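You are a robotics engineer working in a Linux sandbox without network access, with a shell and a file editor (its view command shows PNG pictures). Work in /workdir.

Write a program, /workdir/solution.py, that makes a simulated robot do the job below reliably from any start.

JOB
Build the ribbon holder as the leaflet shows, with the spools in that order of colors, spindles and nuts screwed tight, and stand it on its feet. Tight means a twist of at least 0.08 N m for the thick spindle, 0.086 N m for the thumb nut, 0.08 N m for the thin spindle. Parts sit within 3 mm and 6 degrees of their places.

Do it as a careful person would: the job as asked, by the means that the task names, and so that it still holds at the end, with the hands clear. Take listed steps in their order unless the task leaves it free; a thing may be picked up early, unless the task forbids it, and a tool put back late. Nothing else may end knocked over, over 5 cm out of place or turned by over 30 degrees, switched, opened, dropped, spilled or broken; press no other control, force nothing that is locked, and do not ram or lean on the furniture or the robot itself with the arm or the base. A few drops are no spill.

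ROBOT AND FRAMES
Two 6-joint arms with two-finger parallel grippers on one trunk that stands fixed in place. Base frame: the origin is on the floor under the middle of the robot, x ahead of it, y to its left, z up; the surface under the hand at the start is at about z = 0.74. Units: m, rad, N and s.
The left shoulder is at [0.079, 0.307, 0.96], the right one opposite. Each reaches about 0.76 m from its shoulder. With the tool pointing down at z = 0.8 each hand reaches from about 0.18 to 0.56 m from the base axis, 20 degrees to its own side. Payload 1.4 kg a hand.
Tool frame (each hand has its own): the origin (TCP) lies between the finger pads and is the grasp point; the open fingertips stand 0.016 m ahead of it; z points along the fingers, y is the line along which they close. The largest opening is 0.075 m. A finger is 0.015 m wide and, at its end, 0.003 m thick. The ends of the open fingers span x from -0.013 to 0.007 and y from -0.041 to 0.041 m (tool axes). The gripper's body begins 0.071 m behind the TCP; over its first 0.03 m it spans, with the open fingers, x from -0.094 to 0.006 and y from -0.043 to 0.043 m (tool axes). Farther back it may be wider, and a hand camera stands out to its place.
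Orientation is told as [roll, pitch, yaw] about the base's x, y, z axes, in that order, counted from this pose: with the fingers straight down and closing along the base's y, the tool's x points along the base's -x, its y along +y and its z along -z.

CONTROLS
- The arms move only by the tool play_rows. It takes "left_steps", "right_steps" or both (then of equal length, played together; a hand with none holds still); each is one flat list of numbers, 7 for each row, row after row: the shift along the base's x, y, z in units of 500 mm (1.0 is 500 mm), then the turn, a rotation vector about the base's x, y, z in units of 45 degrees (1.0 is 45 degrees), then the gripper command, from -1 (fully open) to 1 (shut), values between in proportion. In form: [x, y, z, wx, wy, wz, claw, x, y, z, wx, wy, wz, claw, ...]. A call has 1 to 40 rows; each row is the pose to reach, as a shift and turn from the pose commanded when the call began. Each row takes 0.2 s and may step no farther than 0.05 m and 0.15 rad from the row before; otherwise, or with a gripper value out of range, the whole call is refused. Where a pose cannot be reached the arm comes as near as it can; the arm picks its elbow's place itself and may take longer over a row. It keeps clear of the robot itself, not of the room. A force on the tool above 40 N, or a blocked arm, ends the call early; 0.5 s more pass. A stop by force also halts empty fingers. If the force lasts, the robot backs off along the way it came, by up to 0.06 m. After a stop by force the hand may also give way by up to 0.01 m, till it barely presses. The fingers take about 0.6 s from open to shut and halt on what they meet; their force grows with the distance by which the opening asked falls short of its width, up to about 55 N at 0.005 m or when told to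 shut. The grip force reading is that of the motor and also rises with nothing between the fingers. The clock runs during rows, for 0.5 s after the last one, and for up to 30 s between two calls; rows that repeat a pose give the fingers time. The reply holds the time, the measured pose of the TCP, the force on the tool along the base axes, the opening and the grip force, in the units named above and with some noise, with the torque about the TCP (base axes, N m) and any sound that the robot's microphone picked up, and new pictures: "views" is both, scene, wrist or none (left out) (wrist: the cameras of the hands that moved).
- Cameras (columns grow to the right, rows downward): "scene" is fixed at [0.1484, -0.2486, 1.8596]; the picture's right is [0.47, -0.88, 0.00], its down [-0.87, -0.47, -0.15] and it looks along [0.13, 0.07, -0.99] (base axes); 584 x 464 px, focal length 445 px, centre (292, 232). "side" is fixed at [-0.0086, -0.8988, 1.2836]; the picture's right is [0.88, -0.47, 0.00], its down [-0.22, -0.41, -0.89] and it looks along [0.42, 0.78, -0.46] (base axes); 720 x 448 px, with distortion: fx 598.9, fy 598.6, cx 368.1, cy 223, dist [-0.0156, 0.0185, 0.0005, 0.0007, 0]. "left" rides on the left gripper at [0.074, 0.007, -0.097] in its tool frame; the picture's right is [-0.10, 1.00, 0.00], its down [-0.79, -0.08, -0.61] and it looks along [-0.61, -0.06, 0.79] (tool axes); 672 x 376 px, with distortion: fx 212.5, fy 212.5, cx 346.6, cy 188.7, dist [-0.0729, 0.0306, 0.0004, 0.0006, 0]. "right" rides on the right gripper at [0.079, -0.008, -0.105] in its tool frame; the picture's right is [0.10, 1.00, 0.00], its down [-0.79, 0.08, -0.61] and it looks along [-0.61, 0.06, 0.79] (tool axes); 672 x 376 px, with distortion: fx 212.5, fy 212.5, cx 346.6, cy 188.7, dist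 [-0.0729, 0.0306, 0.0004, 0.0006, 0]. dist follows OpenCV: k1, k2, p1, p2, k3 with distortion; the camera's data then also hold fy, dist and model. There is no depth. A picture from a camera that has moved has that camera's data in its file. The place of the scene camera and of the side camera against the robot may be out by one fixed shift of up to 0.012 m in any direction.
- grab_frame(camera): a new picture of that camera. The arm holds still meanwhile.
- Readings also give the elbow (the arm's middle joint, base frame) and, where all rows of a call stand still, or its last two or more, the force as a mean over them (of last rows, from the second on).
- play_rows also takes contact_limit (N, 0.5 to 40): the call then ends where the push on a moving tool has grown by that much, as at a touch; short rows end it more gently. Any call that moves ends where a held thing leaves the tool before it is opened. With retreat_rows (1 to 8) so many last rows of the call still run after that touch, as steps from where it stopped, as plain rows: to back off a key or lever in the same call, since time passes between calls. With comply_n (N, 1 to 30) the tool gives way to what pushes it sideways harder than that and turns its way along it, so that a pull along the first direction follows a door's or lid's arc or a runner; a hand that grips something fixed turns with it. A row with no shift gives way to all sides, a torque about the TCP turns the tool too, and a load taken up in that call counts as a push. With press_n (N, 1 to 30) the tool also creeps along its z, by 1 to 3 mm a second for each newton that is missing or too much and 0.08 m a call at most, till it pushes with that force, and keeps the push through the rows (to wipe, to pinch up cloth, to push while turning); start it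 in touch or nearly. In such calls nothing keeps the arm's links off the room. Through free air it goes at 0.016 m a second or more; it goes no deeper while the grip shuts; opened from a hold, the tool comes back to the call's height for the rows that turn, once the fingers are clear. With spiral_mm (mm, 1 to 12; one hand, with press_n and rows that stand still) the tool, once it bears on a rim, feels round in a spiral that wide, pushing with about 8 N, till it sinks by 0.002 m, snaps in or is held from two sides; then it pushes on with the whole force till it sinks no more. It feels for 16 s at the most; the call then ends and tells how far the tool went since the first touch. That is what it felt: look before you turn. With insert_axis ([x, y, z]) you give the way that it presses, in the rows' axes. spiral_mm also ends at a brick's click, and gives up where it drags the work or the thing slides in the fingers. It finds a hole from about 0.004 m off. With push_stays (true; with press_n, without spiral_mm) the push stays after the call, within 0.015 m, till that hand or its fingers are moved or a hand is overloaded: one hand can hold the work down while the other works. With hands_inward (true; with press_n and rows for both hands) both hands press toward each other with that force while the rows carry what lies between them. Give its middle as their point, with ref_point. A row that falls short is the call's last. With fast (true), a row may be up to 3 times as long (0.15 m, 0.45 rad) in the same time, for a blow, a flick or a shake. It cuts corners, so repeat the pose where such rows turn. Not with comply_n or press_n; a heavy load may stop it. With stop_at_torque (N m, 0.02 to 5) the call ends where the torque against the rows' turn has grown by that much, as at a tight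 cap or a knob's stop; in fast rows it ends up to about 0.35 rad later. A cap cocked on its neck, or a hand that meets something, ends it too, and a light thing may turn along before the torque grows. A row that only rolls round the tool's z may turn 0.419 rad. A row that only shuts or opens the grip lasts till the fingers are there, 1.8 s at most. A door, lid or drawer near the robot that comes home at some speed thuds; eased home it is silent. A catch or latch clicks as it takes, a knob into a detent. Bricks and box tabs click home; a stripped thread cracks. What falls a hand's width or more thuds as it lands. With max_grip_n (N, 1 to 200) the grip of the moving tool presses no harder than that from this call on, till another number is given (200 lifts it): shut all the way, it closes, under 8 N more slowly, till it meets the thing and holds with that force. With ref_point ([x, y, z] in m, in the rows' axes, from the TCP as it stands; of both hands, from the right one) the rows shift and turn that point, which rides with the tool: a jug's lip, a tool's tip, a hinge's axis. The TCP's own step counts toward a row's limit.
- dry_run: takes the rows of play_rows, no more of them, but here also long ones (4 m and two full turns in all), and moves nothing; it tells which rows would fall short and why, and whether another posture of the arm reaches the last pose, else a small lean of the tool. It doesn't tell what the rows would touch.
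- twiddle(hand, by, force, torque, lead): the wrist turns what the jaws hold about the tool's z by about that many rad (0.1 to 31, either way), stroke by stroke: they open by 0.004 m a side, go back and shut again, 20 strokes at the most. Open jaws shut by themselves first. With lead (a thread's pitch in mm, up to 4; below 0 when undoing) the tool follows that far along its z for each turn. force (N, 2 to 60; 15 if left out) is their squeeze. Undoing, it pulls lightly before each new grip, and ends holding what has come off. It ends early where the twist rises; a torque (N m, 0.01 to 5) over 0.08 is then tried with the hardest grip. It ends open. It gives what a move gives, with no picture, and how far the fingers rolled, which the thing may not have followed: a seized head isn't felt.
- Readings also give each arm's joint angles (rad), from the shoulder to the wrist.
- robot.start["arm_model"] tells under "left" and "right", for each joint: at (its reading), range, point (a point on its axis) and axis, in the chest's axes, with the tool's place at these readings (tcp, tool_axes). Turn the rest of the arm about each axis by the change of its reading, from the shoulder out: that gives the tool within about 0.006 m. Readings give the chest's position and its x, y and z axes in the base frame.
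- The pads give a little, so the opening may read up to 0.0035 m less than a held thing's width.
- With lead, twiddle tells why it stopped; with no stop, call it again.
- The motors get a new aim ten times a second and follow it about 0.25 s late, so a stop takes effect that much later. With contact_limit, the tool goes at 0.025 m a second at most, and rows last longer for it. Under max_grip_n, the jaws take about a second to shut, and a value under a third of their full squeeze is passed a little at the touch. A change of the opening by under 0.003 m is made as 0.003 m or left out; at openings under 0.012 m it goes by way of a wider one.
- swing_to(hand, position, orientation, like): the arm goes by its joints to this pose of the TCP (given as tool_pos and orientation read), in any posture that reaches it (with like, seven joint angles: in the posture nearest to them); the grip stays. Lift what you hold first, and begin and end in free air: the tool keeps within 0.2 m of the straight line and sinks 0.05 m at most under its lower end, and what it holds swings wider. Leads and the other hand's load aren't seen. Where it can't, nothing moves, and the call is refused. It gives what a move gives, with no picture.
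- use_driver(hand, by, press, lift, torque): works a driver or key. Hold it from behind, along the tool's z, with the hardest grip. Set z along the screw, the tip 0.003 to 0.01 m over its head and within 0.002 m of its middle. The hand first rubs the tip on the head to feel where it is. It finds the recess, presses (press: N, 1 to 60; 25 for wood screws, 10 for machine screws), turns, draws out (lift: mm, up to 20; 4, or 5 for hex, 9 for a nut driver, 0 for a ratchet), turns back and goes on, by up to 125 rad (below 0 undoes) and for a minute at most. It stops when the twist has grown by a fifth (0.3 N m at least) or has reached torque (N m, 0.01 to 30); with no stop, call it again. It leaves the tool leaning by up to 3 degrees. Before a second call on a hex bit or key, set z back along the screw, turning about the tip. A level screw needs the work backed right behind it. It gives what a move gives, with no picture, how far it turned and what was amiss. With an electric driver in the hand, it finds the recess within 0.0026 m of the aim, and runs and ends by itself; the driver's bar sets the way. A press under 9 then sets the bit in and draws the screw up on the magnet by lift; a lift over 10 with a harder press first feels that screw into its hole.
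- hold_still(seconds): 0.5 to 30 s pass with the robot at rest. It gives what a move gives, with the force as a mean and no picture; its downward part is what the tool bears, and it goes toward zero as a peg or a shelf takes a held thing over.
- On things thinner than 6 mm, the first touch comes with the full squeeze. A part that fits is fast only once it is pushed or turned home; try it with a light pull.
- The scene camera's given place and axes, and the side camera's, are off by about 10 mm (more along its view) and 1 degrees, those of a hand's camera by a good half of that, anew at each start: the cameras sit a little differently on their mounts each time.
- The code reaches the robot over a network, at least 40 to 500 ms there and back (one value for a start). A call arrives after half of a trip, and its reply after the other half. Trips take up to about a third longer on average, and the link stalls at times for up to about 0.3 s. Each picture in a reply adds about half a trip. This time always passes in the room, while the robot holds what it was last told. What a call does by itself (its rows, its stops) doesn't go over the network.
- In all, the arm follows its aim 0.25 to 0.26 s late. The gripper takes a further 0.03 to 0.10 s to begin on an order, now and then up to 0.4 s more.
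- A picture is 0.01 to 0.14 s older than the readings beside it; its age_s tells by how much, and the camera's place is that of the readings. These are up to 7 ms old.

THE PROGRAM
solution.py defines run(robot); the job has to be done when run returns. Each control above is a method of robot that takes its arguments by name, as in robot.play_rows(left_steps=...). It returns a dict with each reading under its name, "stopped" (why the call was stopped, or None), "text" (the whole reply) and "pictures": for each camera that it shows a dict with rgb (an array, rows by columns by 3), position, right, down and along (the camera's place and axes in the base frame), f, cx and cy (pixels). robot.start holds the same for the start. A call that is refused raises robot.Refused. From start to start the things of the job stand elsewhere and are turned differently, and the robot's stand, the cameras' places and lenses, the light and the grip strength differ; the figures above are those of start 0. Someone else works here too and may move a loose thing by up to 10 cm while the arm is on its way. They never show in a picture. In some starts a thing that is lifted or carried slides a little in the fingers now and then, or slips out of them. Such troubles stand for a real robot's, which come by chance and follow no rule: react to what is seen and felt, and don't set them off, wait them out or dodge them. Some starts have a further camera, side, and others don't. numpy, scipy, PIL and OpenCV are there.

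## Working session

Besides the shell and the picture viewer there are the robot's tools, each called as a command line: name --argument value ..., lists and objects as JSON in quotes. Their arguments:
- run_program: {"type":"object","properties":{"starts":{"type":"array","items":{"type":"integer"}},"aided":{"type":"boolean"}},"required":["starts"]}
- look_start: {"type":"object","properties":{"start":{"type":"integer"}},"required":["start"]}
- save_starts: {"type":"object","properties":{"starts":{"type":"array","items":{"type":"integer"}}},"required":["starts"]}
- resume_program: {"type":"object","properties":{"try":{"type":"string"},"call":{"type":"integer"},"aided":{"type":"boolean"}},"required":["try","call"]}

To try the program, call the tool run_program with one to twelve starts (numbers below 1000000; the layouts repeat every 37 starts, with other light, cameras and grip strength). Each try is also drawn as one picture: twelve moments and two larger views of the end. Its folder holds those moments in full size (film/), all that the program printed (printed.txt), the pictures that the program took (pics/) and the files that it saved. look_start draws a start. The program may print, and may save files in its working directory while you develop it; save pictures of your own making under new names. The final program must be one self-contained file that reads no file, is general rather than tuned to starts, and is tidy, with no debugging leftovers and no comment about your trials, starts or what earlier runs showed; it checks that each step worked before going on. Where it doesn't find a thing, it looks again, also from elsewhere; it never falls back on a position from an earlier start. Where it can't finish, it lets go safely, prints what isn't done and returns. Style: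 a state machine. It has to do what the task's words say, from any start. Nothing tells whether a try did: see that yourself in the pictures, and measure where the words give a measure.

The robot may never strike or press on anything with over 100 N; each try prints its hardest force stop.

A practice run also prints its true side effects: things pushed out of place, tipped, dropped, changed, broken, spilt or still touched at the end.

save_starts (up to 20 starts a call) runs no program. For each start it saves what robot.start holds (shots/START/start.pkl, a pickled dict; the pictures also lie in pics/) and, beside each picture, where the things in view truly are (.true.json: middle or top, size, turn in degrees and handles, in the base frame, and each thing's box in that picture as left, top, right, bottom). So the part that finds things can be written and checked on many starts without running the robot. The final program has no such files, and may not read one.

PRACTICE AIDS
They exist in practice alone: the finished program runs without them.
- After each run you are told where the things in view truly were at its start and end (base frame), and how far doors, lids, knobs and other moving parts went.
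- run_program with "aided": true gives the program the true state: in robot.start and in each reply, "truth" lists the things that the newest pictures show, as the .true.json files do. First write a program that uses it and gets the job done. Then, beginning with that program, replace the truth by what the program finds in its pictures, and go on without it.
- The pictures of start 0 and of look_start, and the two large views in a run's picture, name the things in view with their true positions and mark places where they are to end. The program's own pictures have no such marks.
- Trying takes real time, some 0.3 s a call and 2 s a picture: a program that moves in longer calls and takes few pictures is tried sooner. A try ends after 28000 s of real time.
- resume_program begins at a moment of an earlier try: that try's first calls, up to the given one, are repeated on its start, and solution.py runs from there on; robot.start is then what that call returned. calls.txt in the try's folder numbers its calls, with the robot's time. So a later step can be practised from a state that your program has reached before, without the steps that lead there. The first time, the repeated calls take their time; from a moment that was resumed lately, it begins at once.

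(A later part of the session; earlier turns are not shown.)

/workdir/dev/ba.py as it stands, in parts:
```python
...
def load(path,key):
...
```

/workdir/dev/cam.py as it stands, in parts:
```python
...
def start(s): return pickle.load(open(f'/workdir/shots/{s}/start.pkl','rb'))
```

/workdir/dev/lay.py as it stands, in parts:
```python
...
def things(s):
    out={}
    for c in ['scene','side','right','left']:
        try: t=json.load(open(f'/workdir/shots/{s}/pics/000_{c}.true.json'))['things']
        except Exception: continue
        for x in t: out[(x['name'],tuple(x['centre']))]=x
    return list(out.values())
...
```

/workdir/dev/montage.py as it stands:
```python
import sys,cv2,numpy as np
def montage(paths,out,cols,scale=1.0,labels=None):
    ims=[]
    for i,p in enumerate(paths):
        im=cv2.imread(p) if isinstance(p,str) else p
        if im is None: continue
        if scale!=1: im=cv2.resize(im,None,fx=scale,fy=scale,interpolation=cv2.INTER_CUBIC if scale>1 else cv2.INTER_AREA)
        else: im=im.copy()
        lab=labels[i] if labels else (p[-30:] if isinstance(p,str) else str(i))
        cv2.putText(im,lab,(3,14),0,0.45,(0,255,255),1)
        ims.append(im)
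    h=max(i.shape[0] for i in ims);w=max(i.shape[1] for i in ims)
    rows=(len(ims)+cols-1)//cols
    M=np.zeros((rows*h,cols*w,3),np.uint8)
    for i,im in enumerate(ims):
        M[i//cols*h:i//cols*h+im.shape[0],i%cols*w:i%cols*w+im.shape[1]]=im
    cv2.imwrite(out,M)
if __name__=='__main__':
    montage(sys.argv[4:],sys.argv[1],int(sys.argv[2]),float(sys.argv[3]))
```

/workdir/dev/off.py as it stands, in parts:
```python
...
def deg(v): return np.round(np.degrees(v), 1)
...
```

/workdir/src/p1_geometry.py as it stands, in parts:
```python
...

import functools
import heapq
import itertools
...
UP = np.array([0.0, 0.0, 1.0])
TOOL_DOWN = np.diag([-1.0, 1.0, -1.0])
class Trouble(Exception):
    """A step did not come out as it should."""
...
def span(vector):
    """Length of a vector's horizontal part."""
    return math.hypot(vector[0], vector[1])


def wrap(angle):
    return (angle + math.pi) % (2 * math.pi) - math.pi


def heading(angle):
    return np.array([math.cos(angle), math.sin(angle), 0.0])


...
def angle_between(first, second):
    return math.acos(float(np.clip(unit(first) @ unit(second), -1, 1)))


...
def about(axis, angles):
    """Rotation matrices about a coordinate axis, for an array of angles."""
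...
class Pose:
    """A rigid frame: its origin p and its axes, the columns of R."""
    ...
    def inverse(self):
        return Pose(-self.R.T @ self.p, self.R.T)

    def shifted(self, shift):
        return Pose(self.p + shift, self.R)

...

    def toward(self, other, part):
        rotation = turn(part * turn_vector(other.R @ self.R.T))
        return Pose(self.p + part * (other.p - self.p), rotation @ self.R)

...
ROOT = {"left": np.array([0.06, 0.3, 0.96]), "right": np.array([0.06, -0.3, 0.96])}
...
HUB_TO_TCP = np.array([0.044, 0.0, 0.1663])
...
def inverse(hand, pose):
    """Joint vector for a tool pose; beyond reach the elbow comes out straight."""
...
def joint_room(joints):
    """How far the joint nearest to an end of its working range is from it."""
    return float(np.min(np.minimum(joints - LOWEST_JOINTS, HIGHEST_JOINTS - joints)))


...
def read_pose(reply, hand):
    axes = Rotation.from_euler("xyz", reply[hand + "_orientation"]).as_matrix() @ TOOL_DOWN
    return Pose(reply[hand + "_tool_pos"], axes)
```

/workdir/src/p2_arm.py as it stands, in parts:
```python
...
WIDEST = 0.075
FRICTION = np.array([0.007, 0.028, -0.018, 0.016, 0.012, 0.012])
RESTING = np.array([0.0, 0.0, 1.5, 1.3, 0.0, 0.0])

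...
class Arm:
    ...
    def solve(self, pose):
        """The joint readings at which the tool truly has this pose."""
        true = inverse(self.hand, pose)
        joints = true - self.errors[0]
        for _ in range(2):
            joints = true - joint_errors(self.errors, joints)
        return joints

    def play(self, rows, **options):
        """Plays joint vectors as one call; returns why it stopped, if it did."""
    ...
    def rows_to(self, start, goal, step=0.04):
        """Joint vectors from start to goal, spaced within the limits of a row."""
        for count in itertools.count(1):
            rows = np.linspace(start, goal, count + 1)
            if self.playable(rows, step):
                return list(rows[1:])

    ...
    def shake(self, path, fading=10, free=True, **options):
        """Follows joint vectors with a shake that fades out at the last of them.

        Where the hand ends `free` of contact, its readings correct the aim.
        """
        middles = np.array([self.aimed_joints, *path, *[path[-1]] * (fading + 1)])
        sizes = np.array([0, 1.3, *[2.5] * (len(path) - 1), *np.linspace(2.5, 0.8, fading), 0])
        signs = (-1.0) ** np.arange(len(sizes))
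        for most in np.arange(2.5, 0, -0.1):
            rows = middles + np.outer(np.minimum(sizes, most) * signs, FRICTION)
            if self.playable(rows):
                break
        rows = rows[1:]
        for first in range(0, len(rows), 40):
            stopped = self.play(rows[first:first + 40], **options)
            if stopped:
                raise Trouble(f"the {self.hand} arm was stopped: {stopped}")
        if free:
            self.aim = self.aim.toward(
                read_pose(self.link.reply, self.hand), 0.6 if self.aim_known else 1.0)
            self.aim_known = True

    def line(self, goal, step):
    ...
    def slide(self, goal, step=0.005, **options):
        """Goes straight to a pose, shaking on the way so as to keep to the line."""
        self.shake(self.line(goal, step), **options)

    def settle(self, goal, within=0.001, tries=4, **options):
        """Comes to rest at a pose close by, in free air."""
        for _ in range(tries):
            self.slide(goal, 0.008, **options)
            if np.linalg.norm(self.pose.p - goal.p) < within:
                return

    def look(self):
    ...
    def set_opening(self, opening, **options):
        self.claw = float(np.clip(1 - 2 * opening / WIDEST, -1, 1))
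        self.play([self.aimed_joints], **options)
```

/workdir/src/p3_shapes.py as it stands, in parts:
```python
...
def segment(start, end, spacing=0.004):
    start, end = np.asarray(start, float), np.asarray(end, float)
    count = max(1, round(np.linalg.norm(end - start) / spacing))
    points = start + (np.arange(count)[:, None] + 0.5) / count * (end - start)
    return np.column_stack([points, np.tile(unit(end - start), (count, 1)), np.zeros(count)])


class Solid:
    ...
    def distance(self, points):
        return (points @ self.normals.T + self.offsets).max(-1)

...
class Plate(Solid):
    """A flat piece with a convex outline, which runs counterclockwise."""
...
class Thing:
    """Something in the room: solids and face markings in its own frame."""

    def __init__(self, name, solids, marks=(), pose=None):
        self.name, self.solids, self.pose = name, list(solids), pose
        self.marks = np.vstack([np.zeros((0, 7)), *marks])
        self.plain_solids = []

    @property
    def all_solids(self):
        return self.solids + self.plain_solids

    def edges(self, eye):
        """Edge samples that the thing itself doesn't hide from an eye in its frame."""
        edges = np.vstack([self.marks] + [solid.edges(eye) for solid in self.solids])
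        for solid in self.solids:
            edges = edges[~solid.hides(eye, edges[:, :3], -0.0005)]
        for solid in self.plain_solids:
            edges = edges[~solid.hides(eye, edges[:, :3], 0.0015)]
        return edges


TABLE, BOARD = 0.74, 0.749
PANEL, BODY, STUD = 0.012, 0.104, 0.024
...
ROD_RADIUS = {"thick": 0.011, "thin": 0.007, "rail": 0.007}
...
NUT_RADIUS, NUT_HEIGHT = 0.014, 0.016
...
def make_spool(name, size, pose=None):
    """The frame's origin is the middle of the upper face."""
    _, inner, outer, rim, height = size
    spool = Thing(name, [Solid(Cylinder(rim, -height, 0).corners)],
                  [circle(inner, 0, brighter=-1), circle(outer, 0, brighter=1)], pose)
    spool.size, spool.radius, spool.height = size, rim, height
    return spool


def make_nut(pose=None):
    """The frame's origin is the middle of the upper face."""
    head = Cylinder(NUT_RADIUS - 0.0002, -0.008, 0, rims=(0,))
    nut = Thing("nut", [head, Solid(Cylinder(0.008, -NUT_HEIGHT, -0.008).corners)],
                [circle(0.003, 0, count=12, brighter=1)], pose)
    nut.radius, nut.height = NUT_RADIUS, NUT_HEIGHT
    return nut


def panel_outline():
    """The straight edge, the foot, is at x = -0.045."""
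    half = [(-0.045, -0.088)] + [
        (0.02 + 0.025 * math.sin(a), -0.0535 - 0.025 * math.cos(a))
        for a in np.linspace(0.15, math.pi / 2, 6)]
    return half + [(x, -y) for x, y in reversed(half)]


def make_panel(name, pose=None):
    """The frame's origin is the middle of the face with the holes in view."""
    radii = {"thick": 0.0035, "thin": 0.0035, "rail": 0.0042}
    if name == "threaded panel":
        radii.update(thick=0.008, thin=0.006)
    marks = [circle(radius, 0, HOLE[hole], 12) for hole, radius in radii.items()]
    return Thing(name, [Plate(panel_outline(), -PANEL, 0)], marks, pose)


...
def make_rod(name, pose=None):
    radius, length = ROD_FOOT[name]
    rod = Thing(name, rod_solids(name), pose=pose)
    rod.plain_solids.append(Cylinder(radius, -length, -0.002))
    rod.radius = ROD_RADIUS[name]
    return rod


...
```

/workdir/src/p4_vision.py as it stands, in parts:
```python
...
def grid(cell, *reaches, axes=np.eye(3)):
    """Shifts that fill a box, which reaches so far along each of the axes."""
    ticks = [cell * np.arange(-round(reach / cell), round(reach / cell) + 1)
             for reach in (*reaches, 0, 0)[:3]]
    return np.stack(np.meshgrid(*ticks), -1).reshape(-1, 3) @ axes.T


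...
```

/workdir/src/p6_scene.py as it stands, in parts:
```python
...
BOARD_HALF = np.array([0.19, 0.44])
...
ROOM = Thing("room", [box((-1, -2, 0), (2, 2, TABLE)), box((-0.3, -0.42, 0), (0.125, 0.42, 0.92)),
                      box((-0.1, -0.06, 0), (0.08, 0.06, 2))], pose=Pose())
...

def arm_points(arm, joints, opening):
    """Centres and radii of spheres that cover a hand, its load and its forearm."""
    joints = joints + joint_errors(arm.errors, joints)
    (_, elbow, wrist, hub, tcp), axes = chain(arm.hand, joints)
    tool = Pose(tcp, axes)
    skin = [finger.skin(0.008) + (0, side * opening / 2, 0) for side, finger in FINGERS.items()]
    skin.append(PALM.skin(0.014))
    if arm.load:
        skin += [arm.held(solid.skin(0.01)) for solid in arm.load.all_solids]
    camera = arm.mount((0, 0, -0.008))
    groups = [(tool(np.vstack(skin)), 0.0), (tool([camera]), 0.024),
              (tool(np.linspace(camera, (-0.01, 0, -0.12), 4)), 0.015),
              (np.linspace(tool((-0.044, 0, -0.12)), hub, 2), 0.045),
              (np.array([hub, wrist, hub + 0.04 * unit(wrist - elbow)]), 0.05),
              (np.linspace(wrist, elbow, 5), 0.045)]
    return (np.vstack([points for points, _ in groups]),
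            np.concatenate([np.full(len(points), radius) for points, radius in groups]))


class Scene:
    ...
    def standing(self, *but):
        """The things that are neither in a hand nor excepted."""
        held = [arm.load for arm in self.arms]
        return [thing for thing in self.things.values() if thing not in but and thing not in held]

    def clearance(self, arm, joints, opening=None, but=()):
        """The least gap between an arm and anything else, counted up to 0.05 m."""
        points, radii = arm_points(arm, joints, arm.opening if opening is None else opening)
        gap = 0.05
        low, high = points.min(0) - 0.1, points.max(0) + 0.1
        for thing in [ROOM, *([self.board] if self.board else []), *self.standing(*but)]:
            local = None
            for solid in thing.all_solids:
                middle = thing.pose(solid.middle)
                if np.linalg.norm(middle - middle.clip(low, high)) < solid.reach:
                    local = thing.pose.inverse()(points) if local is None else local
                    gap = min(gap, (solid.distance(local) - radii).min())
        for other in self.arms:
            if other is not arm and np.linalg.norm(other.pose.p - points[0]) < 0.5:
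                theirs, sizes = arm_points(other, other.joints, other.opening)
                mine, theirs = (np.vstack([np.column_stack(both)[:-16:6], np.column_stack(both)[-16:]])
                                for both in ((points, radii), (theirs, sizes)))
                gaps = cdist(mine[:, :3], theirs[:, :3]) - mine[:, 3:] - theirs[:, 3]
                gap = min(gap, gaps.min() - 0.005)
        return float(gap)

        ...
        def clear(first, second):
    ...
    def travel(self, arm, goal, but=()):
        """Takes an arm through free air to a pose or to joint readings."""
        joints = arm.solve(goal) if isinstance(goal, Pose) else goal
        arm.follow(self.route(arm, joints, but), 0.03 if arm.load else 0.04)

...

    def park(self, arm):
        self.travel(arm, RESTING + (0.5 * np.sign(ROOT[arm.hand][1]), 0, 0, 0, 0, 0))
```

View /tmp/a.png

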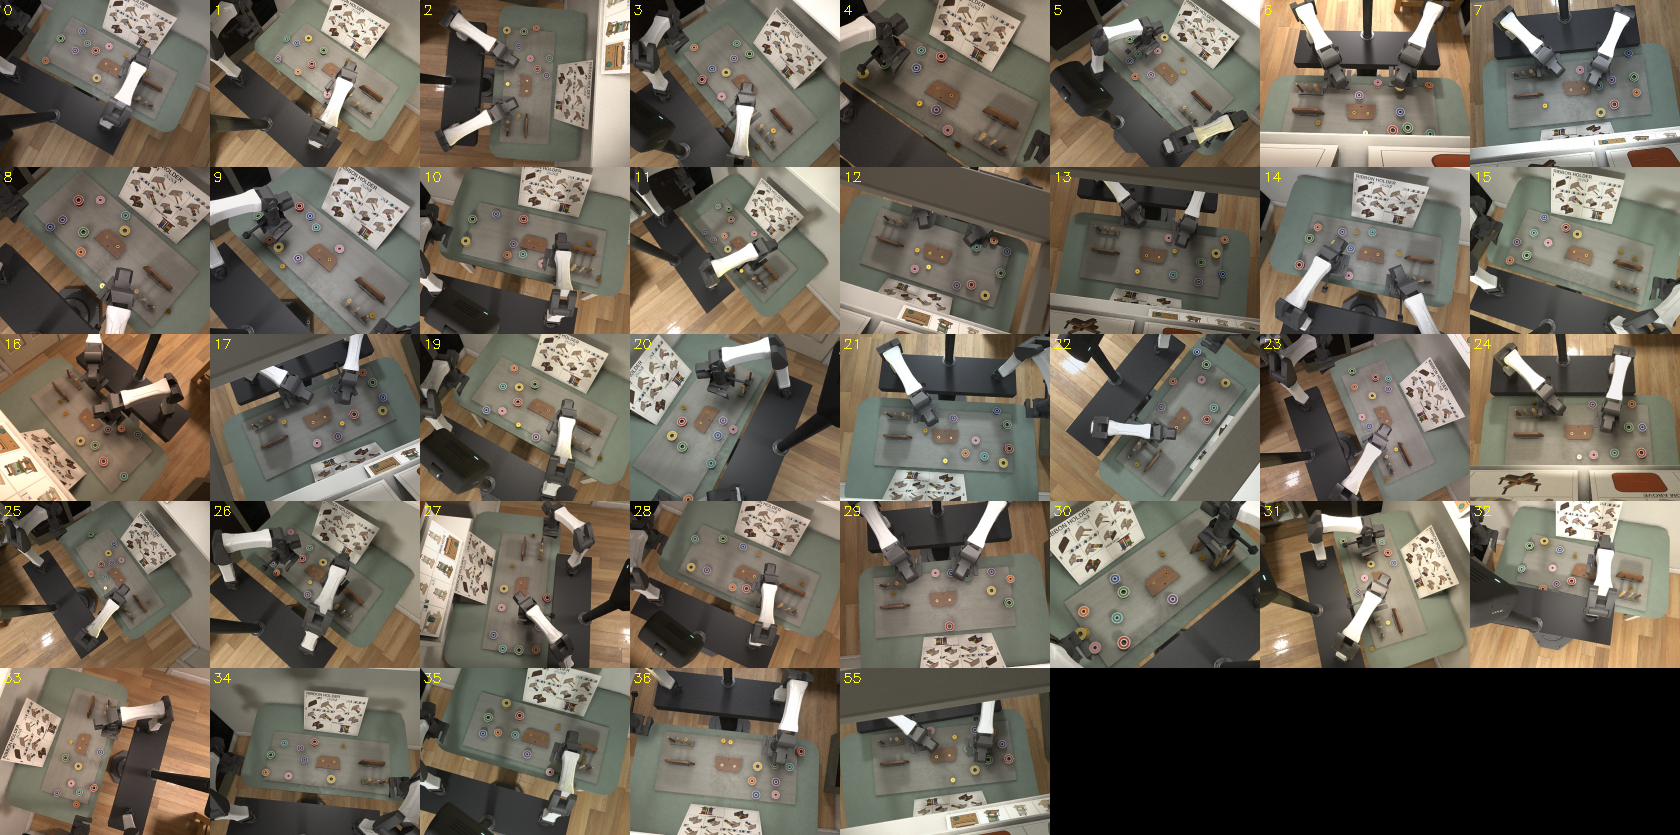

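View /tmp/b.png

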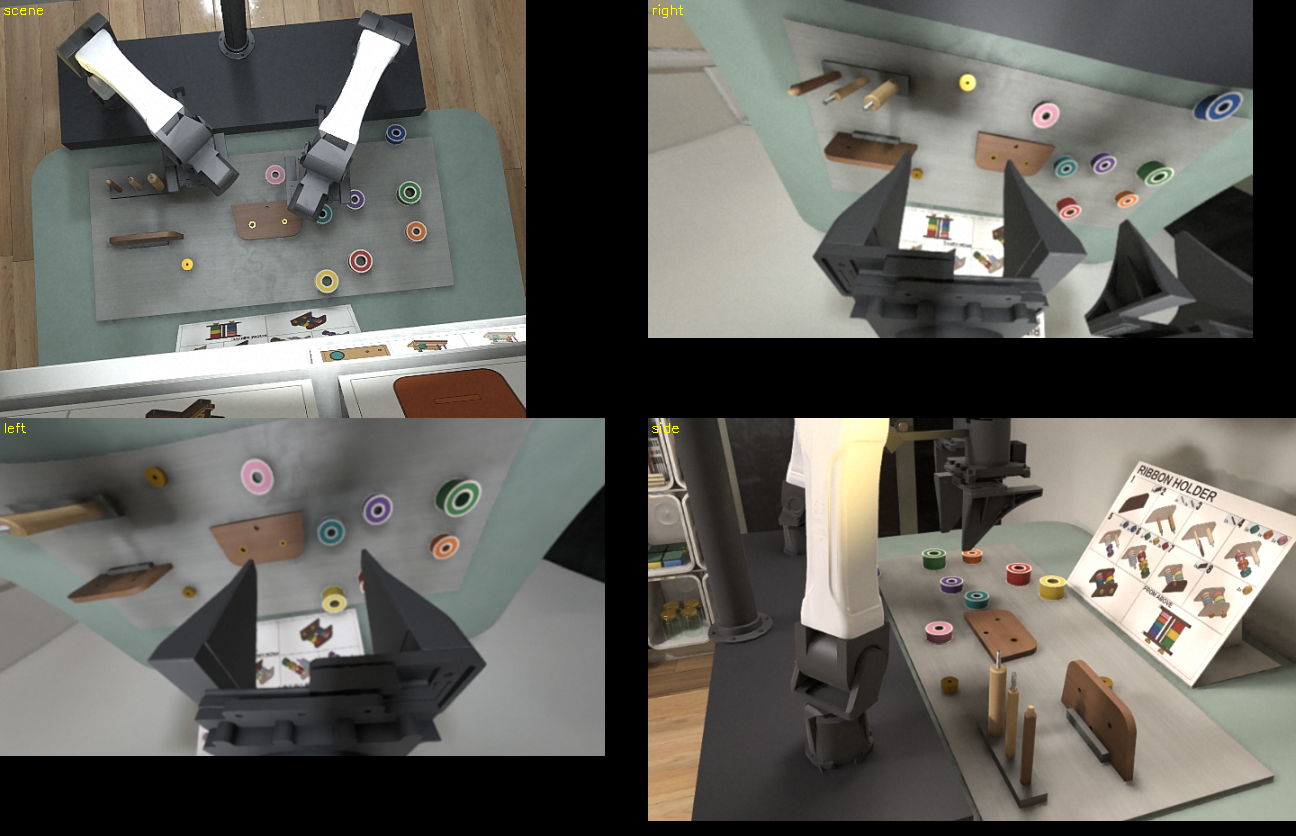

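```bash
cd /workdir/dev; cat > /tmp/t.py <<'E'
from off import *
def side(p,h,flip):
    z=heading(h);y=flip*UP;return Pose(p,np.column_stack([np.cross(y,z),y,z]))
for flip in(1,-1):
  print('flip',flip,'cols: heading off radial',list(range(20,90,10)))
  for r in np.arange(0.44,0.62,0.02):
    row=[]
    for off in range(20,90,10):
        P=side(ROOT['right']*(1,1,0)+(r,0,0.871),np.radians(off*flip),flip)
        row.append(min(joint_room(inverse('right',Q)) for Q in(P,P.shifted(0.06*UP),P.shifted(-0.045*P.axis))))
    print('%.2f'%r,np.round(row,2))
  P=side(ROOT['right']*(1,1,0)+(0.5,0,0.871),np.radians(50*flip),flip);print(deg(inverse('right',P)),P.R[:,0])
E
cp /tmp/t.py t.py; python3 t.py
```

```text
flip 1 cols: heading off radial [20, 30, 40, 50, 60, 70, 80]
0.44 [-0.42 -0.28 -0.15 -0.02 -0.07 -1.25 -1.37]
0.46 [-0.34 -0.22 -0.09  0.04 -0.05 -1.37 -1.37]
0.48 [-0.27 -0.15 -0.03  0.1  -0.03 -1.37 -1.37]
0.50 [-0.2  -0.09  0.03  0.16 -0.01 -1.27 -1.37]
0.52 [-0.13 -0.02  0.1   0.18  0.01 -1.27 -1.37]
0.54 [-0.07  0.04  0.16  0.2   0.02 -1.28 -1.38]
0.56 [-0.    0.1   0.22  0.21  0.04 -1.28 -1.38]
0.58 [ 0.06  0.17  0.29  0.23  0.05 -1.28 -1.38]
0.60 [ 0.13  0.23  0.36  0.24  0.07 -1.29 -1.38]
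[-20.   61.1 101.9 -72.9 -70.   90. ] [-0.766   0.6428  0.    ]
flip -1 cols: heading off radial [20, 30, 40, 50, 60, 70, 80]
0.44 [-0.42 -0.28 -0.15 -0.02 -0.07 -1.25 -1.37]
0.46 [-0.34 -0.22 -0.09  0.04 -0.05 -1.37 -1.37]
0.48 [-0.27 -0.15 -0.03  0.1  -0.03 -1.37 -1.37]
0.50 [-0.2  -0.09  0.03  0.16 -0.01 -1.27 -1.37]
0.52 [-0.13 -0.02  0.1   0.18  0.01 -1.27 -1.37]
0.54 [-0.07  0.04  0.16  0.2   0.02 -1.28 -1.38]
0.56 [-0.    0.1   0.22  0.21  0.04 -1.28 -1.38]
0.58 [ 0.06  0.17  0.29  0.23  0.05 -1.28 -1.38]
0.60 [ 0.13  0.23  0.36  0.24  0.07 -1.29 -1.38]
[ 20.   61.1 101.9 -72.9  70.  -90. ] [-0.766  -0.6428  0.    ]
```

```bash
cd /workdir/src; python3 - <<'E'
import re
def sub(f,a,b,n=1):
    s=open(f).read(); assert a in s,(f,a); open(f,'w').write(s.replace(a,b,n))
sub('p1_geometry.py','import functools\n','import collections\nimport functools\n')
sub('p1_geometry.py','''    def toward(self, other, part):''','''    def backed(self, distance):
        return self.shifted(-distance * self.axis)

    def toward(self, other, part):''')
sub('p2_arm.py','''FRICTION = np.array([0.007, 0.028, -0.018, 0.016, 0.012, 0.012])
''','''# Per joint: the size of a shake that frees it, and how far it trails a steady motion.
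FRICTION = np.array([0.007, 0.028, -0.018, 0.016, 0.012, 0.012])
LAG = np.array([0.005, 0.023, 0.014, 0.011, 0.01, 0.01])
''')
sub('p2_arm.py','''            self.aim = self.aim.toward(
                read_pose(self.link.reply, self.hand), 0.6 if self.aim_known else 1.0)
            self.aim_known = True
''','''            reached = read_pose(self.link.reply, self.hand)
            trust = np.clip(np.linalg.norm(reached.p - self.aim.p) / 0.005, 0.35, 1.0)
            self.aim = self.aim.toward(reached, trust if self.aim_known else 1.0)
            self.aim_known = True
''')
sub('p2_arm.py','''    def settle(self, goal, within=0.001, tries=4, **options):
        """Comes to rest at a pose close by, in free air."""
        for _ in range(tries):
            self.slide(goal, 0.008, **options)
            if np.linalg.norm(self.pose.p - goal.p) < within:
                return
''','''    def settle(self, goal, within=0.0015):
        """Comes to rest at a pose close by, in free air."""
        for _ in range(3):
            self.slide(goal, 0.01)
            if span(self.pose.p - goal.p) < within:
                return

    def sweep(self, poses, **options):
        """Moves steadily through poses, with each joint led by what it would trail."""
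        rows = np.array([self.solve(pose) for pose in poses])
        led = rows + LAG * np.tanh(np.gradient(rows, axis=0) / 0.002)
        return self.play([*self.rows_to(self.aimed_joints, led[0]), *led[1:], rows[-1]], **options)
''')
sub('p2_arm.py','''        self.play([self.aimed_joints], **options)
''','''        self.play([self.aimed_joints], **options)

    def grip(self, thing, force):
        """Shuts the fingers on a thing and checks that it is between them."""
        self.set_opening(0.0, max_grip_n=force)
        for _ in range(2):
            if self.opening > thing.width + 0.002:
                self.play([self.aimed_joints] * 3)
        if not self.holds(thing):
            raise Trouble(f"the fingers missed the {thing.name}")

    def holds(self, thing):
        return self.claw > 0.99 and thing.width - 0.0045 < self.opening < thing.width + 0.003

    def take_up(self, thing):
        self.load, self.held, self.aim_known = thing, self.pose.inverse() @ thing.pose, False

    def let_go(self, room):
        """Opens the fingers by some room on each side of the load."""
        thing, self.load = self.load, None
        thing.pose, self.aim_known = self.pose @ self.held, False
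        self.set_opening(thing.width + 2 * room)
''')
# shapes
sub('p3_shapes.py','''    """Something in the room: solids and face markings in its own frame."""
''','''    """Something in the room: solids and face markings in its own frame.

    A part also has the `width` at which it is gripped, and a round one the
    level `tips` down to which the fingers reach along its side.
    """
''')
sub('p3_shapes.py','''    spool.size, spool.radius, spool.height = size, rim, height
''','''    spool.size, spool.height = size, height
    spool.width, spool.tips = 2 * rim, max(-0.018, 0.006 - height)
''')
sub('p3_shapes.py','''def make_nut(pose=None):''','''def make_nut(name, pose=None):''')
sub('p3_shapes.py','''nut = Thing("nut", [head,''','''nut = Thing(name, [head,''')
sub('p3_shapes.py','''    nut.radius, nut.height = NUT_RADIUS, NUT_HEIGHT
''','''    nut.height, nut.width, nut.tips = NUT_HEIGHT, 2 * NUT_RADIUS, -0.012
''')
sub('p3_shapes.py','''    return Thing(name, [Plate(panel_outline(), -PANEL, 0)], marks, pose)
''','''    panel = Thing(name, [Plate(panel_outline(), -PANEL, 0)], marks, pose)
    panel.width = PANEL
    return panel
''')
sub('p3_shapes.py','''    rod.radius = ROD_RADIUS[name]
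''','''    rod.width, rod.tips = 2 * ROD_RADIUS[name], BODY - 0.02
''')
sub('p6_scene.py','''def arm_points(arm, joints, opening):''','''def arm_points(arm, joints, opening, laden=True):''')
sub('p6_scene.py','''    if arm.load:
        skin +=''','''    if arm.load and laden:
        skin +=''')
sub('p6_scene.py','''        points, radii = arm_points(arm, joints, arm.opening if opening is None else opening)
''','''        opening = arm.opening if opening is None else opening
        points, radii = arm_points(arm, joints, opening, arm.load not in but)
''')
sub('p6_scene.py','''        for thing in [ROOM, *([self.board] if self.board else []), *self.standing(*but)]:
''','''        fixtures = [thing for thing in (ROOM, self.board) if thing and thing not in but]
        for thing in fixtures + self.standing(*but):
''')
sub('p6_scene.py','''    def park(self, arm):
        self.travel(arm, RESTING + (0.5 * np.sign(ROOT[arm.hand][1]), 0, 0, 0, 0, 0))
''','''    def park(self, arm):
        parked = RESTING + (0.5 * np.sign(ROOT[arm.hand][1]), 0, 0, 0, 0, 0)
        if np.abs(arm.joints - parked).max() > 0.1:
            self.travel(arm, parked)

    def make_way(self, arm):
        """Parks the other arm."""
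        self.park(self.arms[1 - self.arms.index(arm)])

    def on_board(self, points, margin=0.0):
        return (np.abs(self.board.pose.inverse()(points)[..., :2]) < BOARD_HALF - margin).all()
''')
E
cat > p8a_planning.py <<'E'

# ---------------------------------------------------------------------------
# Planning of grasps and places
# ---------------------------------------------------------------------------

YAWS = np.radians(np.arange(0, 360, 15))
ANY_LEAN = (0.0, 0.13, 0.26, 0.39, 0.5, 0.6)
PAD = np.array([-0.003, 0.0, 0.009])
FINGER_ROOM = 0.009
Stance = collections.namedtuple("Stance", "cost pose held")


def in_fingers(tips, lean=0.0):
    """Pose in the tool's frame of a round thing, with the fingertips at a level of it."""
    axes = (about(1, -lean) @ TOOL_DOWN).T
    return Pose(PAD - (tips + 0.007 * math.cos(lean) + 0.01 * abs(math.sin(lean))) * axes[:, 2], axes)


def way_in(pose):
    return [pose.backed(distance) for distance in (0, 0.025, 0.055)]


def best_stance(scene, arm, target, helds, opening, way=way_in, but=()):
    """The best tool pose that has a round thing, held in one of some ways, at a target.

    `way` gives for a tool pose all those that have to be in reach and clear.
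    Near the base and near the vertical the arm is at its most exact.
    """
    options = []
    for held, yaw in itertools.product(helds, YAWS):
        pose = target @ Pose(R=about(2, yaw)) @ held.inverse()
        if joint_room(inverse(arm.hand, pose)) < -0.1:
            continue
        stations = np.array([arm.solve(station) for station in way(pose)])
        room = joint_room(stations)
        if room > 0.0:
            hub = span(pose(-HUB_TO_TCP) - ROOT[arm.hand])
            cost = (2 * max(0.0, hub - 0.4) + 0.5 * angle_between(pose.axis, -UP)
                    + 0.3 * angle_between(pose.axis, -target.axis) + max(0.0, 0.12 - room)
                    + 0.01 * abs(stations[0, 5] - arm.joints[5]))
            options.append((Stance(cost, pose, held), stations))
    best = None
    touched = [thing for thing in scene.things.values() if thing.pose is target]
    for stance, stations in sorted(options, key=lambda option: option[0].cost):
        if best and best.cost < stance.cost:
            break
        if all(scene.clearance(arm, joints, opening, but) > 0.0015 for joints in stations):
            gap = min(scene.clearance(arm, joints, opening, [ROOM, scene.board, *touched, *but])
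                      for joints in stations)
            stance = stance._replace(cost=stance.cost + 25 * max(0.0, 0.012 - gap))
            best = stance if not best or stance.cost < best.cost else best
    return best


def grasp_for(scene, arm, thing, leans):
    """How an arm can take a round thing, if it can."""
    tilted = angle_between(thing.pose.axis, UP) > 0.1
    helds = [in_fingers(thing.tips + rise, lean)
             for rise in ((0, 0.003) if tilted else (0,)) for lean in leans]
    return best_stance(scene, arm, thing.pose, helds, min(WIDEST, thing.width + 2 * FINGER_ROOM))


def orbit(arm, target, held, first, last, step):
    """Tool poses that turn a held thing on the spot, from one roll of the wrist to another."""
    def turned(yaw):
        return target @ Pose(R=about(2, yaw)) @ held.inverse()

    ends = []
    for roll in (first, last):
        yaw = 0.0
        for _ in range(4):
            yaw += wrap(arm.solve(turned(yaw))[5] - roll)
        ends.append(yaw)
    swing = first - last + wrap(ends[1] - ends[0] - (first - last))
    return [turned(ends[0] + part) for part in np.linspace(0, swing, 1 + math.ceil(abs(swing) / step))]


def gap_to(thing, points):
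    """How near some points come to a thing."""
    local = thing.pose.inverse()(points)
    return min(solid.distance(local).min() for solid in thing.all_solids)


RIM = np.vstack([segment((*start, -0.005), (*end, -0.005), 0.012)[:, :3] for start, end
                 in zip(panel_outline(), np.roll(panel_outline(), -1, axis=0))]
                + [[(x, y, -0.005) for x, y in panel_outline()]])


def track(start, goal, step=0.01):
    """Poses of the holder as it slides from one place to another."""
    length = max(span(goal.p - start.p), 0.12 * abs(wrap(goal.yaw - start.yaw)))
    return [start.toward(goal, part) for part in np.linspace(0, 1, 2 + int(length / step))]


def plan_slide(scene, holder, unfitness, yaws):
    """The best place for the holder, and the loose parts that lie in its way there."""
    here = Pose(holder.pose.p, about(2, holder.pose.yaw))
    loose = [thing for thing in scene.standing() if thing.name in LOOSE]
    fixed = [scene.board, *scene.standing(holder, *loose)]
    least_gap = min([0.012] + [gap_to(thing, here(RIM)) - 0.002 for thing in fixed[1:]])
    moves = sorted((0.12 + span(shift) + 0.04 * abs(yaw), yaw, *shift)
                   for shift in grid(0.015, 0.24, 0.3) for yaw in yaws)
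    best = (unfitness(here), None, [])
    for effort, yaw, *shift in moves:
        if effort > best[0]:
            break
        goal = here.shifted(shift).turned(about(2, yaw))
        cost = effort + unfitness(goal) if scene.on_board(goal(RIM), -0.018) else math.inf
        if cost < best[0]:
            swept = np.vstack([pose(RIM) for pose in track(here, goal, 0.02)])
            racks = scene.board.pose.inverse()(swept)
            gaps = [solid.distance(racks).min() for solid in scene.board.plain_solids]
            if min(gaps + [gap_to(thing, swept) for thing in fixed[1:]]) > least_gap:
                in_way = [thing for thing in loose if cdist(
                    [thing.pose.p[:2]], swept[:, :2]).min() < thing.width / 2 + 0.018]
                best = min(best, (cost + 0.12 * len(in_way), goal, in_way), key=lambda b: b[0])
    if best[0] == math.inf:
        raise Trouble("there is no place on the board at which the holder can be worked on")
    return best[1:]


def free_places(scene, thing, keep_clear=()):
    """Level poses on the board for a loose part, those handiest for the right arm first."""
    places = scene.board.pose(grid(0.015, *(BOARD_HALF - thing.width / 2 - 0.012)))
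    cost = (3 * np.maximum(0, np.linalg.norm((places - ROOT["right"])[:, :2], axis=1) - 0.44)
            + 0.3 * np.linalg.norm((places - thing.pose.p)[:, :2], axis=1))
    racks = Thing("racks", scene.board.plain_solids, pose=scene.board.pose)
    for other in [racks, *scene.standing(thing)]:
        local = other.pose.inverse()(places + 0.008 * UP)
        gaps = np.min([solid.distance(local) for solid in other.all_solids], 0) - thing.width / 2
        if other.name in LOOSE:
            gaps = cdist([other.pose.p[:2]], places[:, :2])[0] - (other.width + thing.width) / 2
        cost += np.where(gaps < 0.018, np.inf, 4 * np.maximum(0, 0.045 - gaps))
    if len(keep_clear):
        gaps = cdist(places[:, :2], keep_clear[:, :2]).min(1) - thing.width / 2
        cost[gaps < 0.03] = np.inf
    return [Pose((*places[index, :2], BOARD + thing.height))
            for index in np.argsort(cost) if np.isfinite(cost[index])]
E
```

```text
(no output)
```

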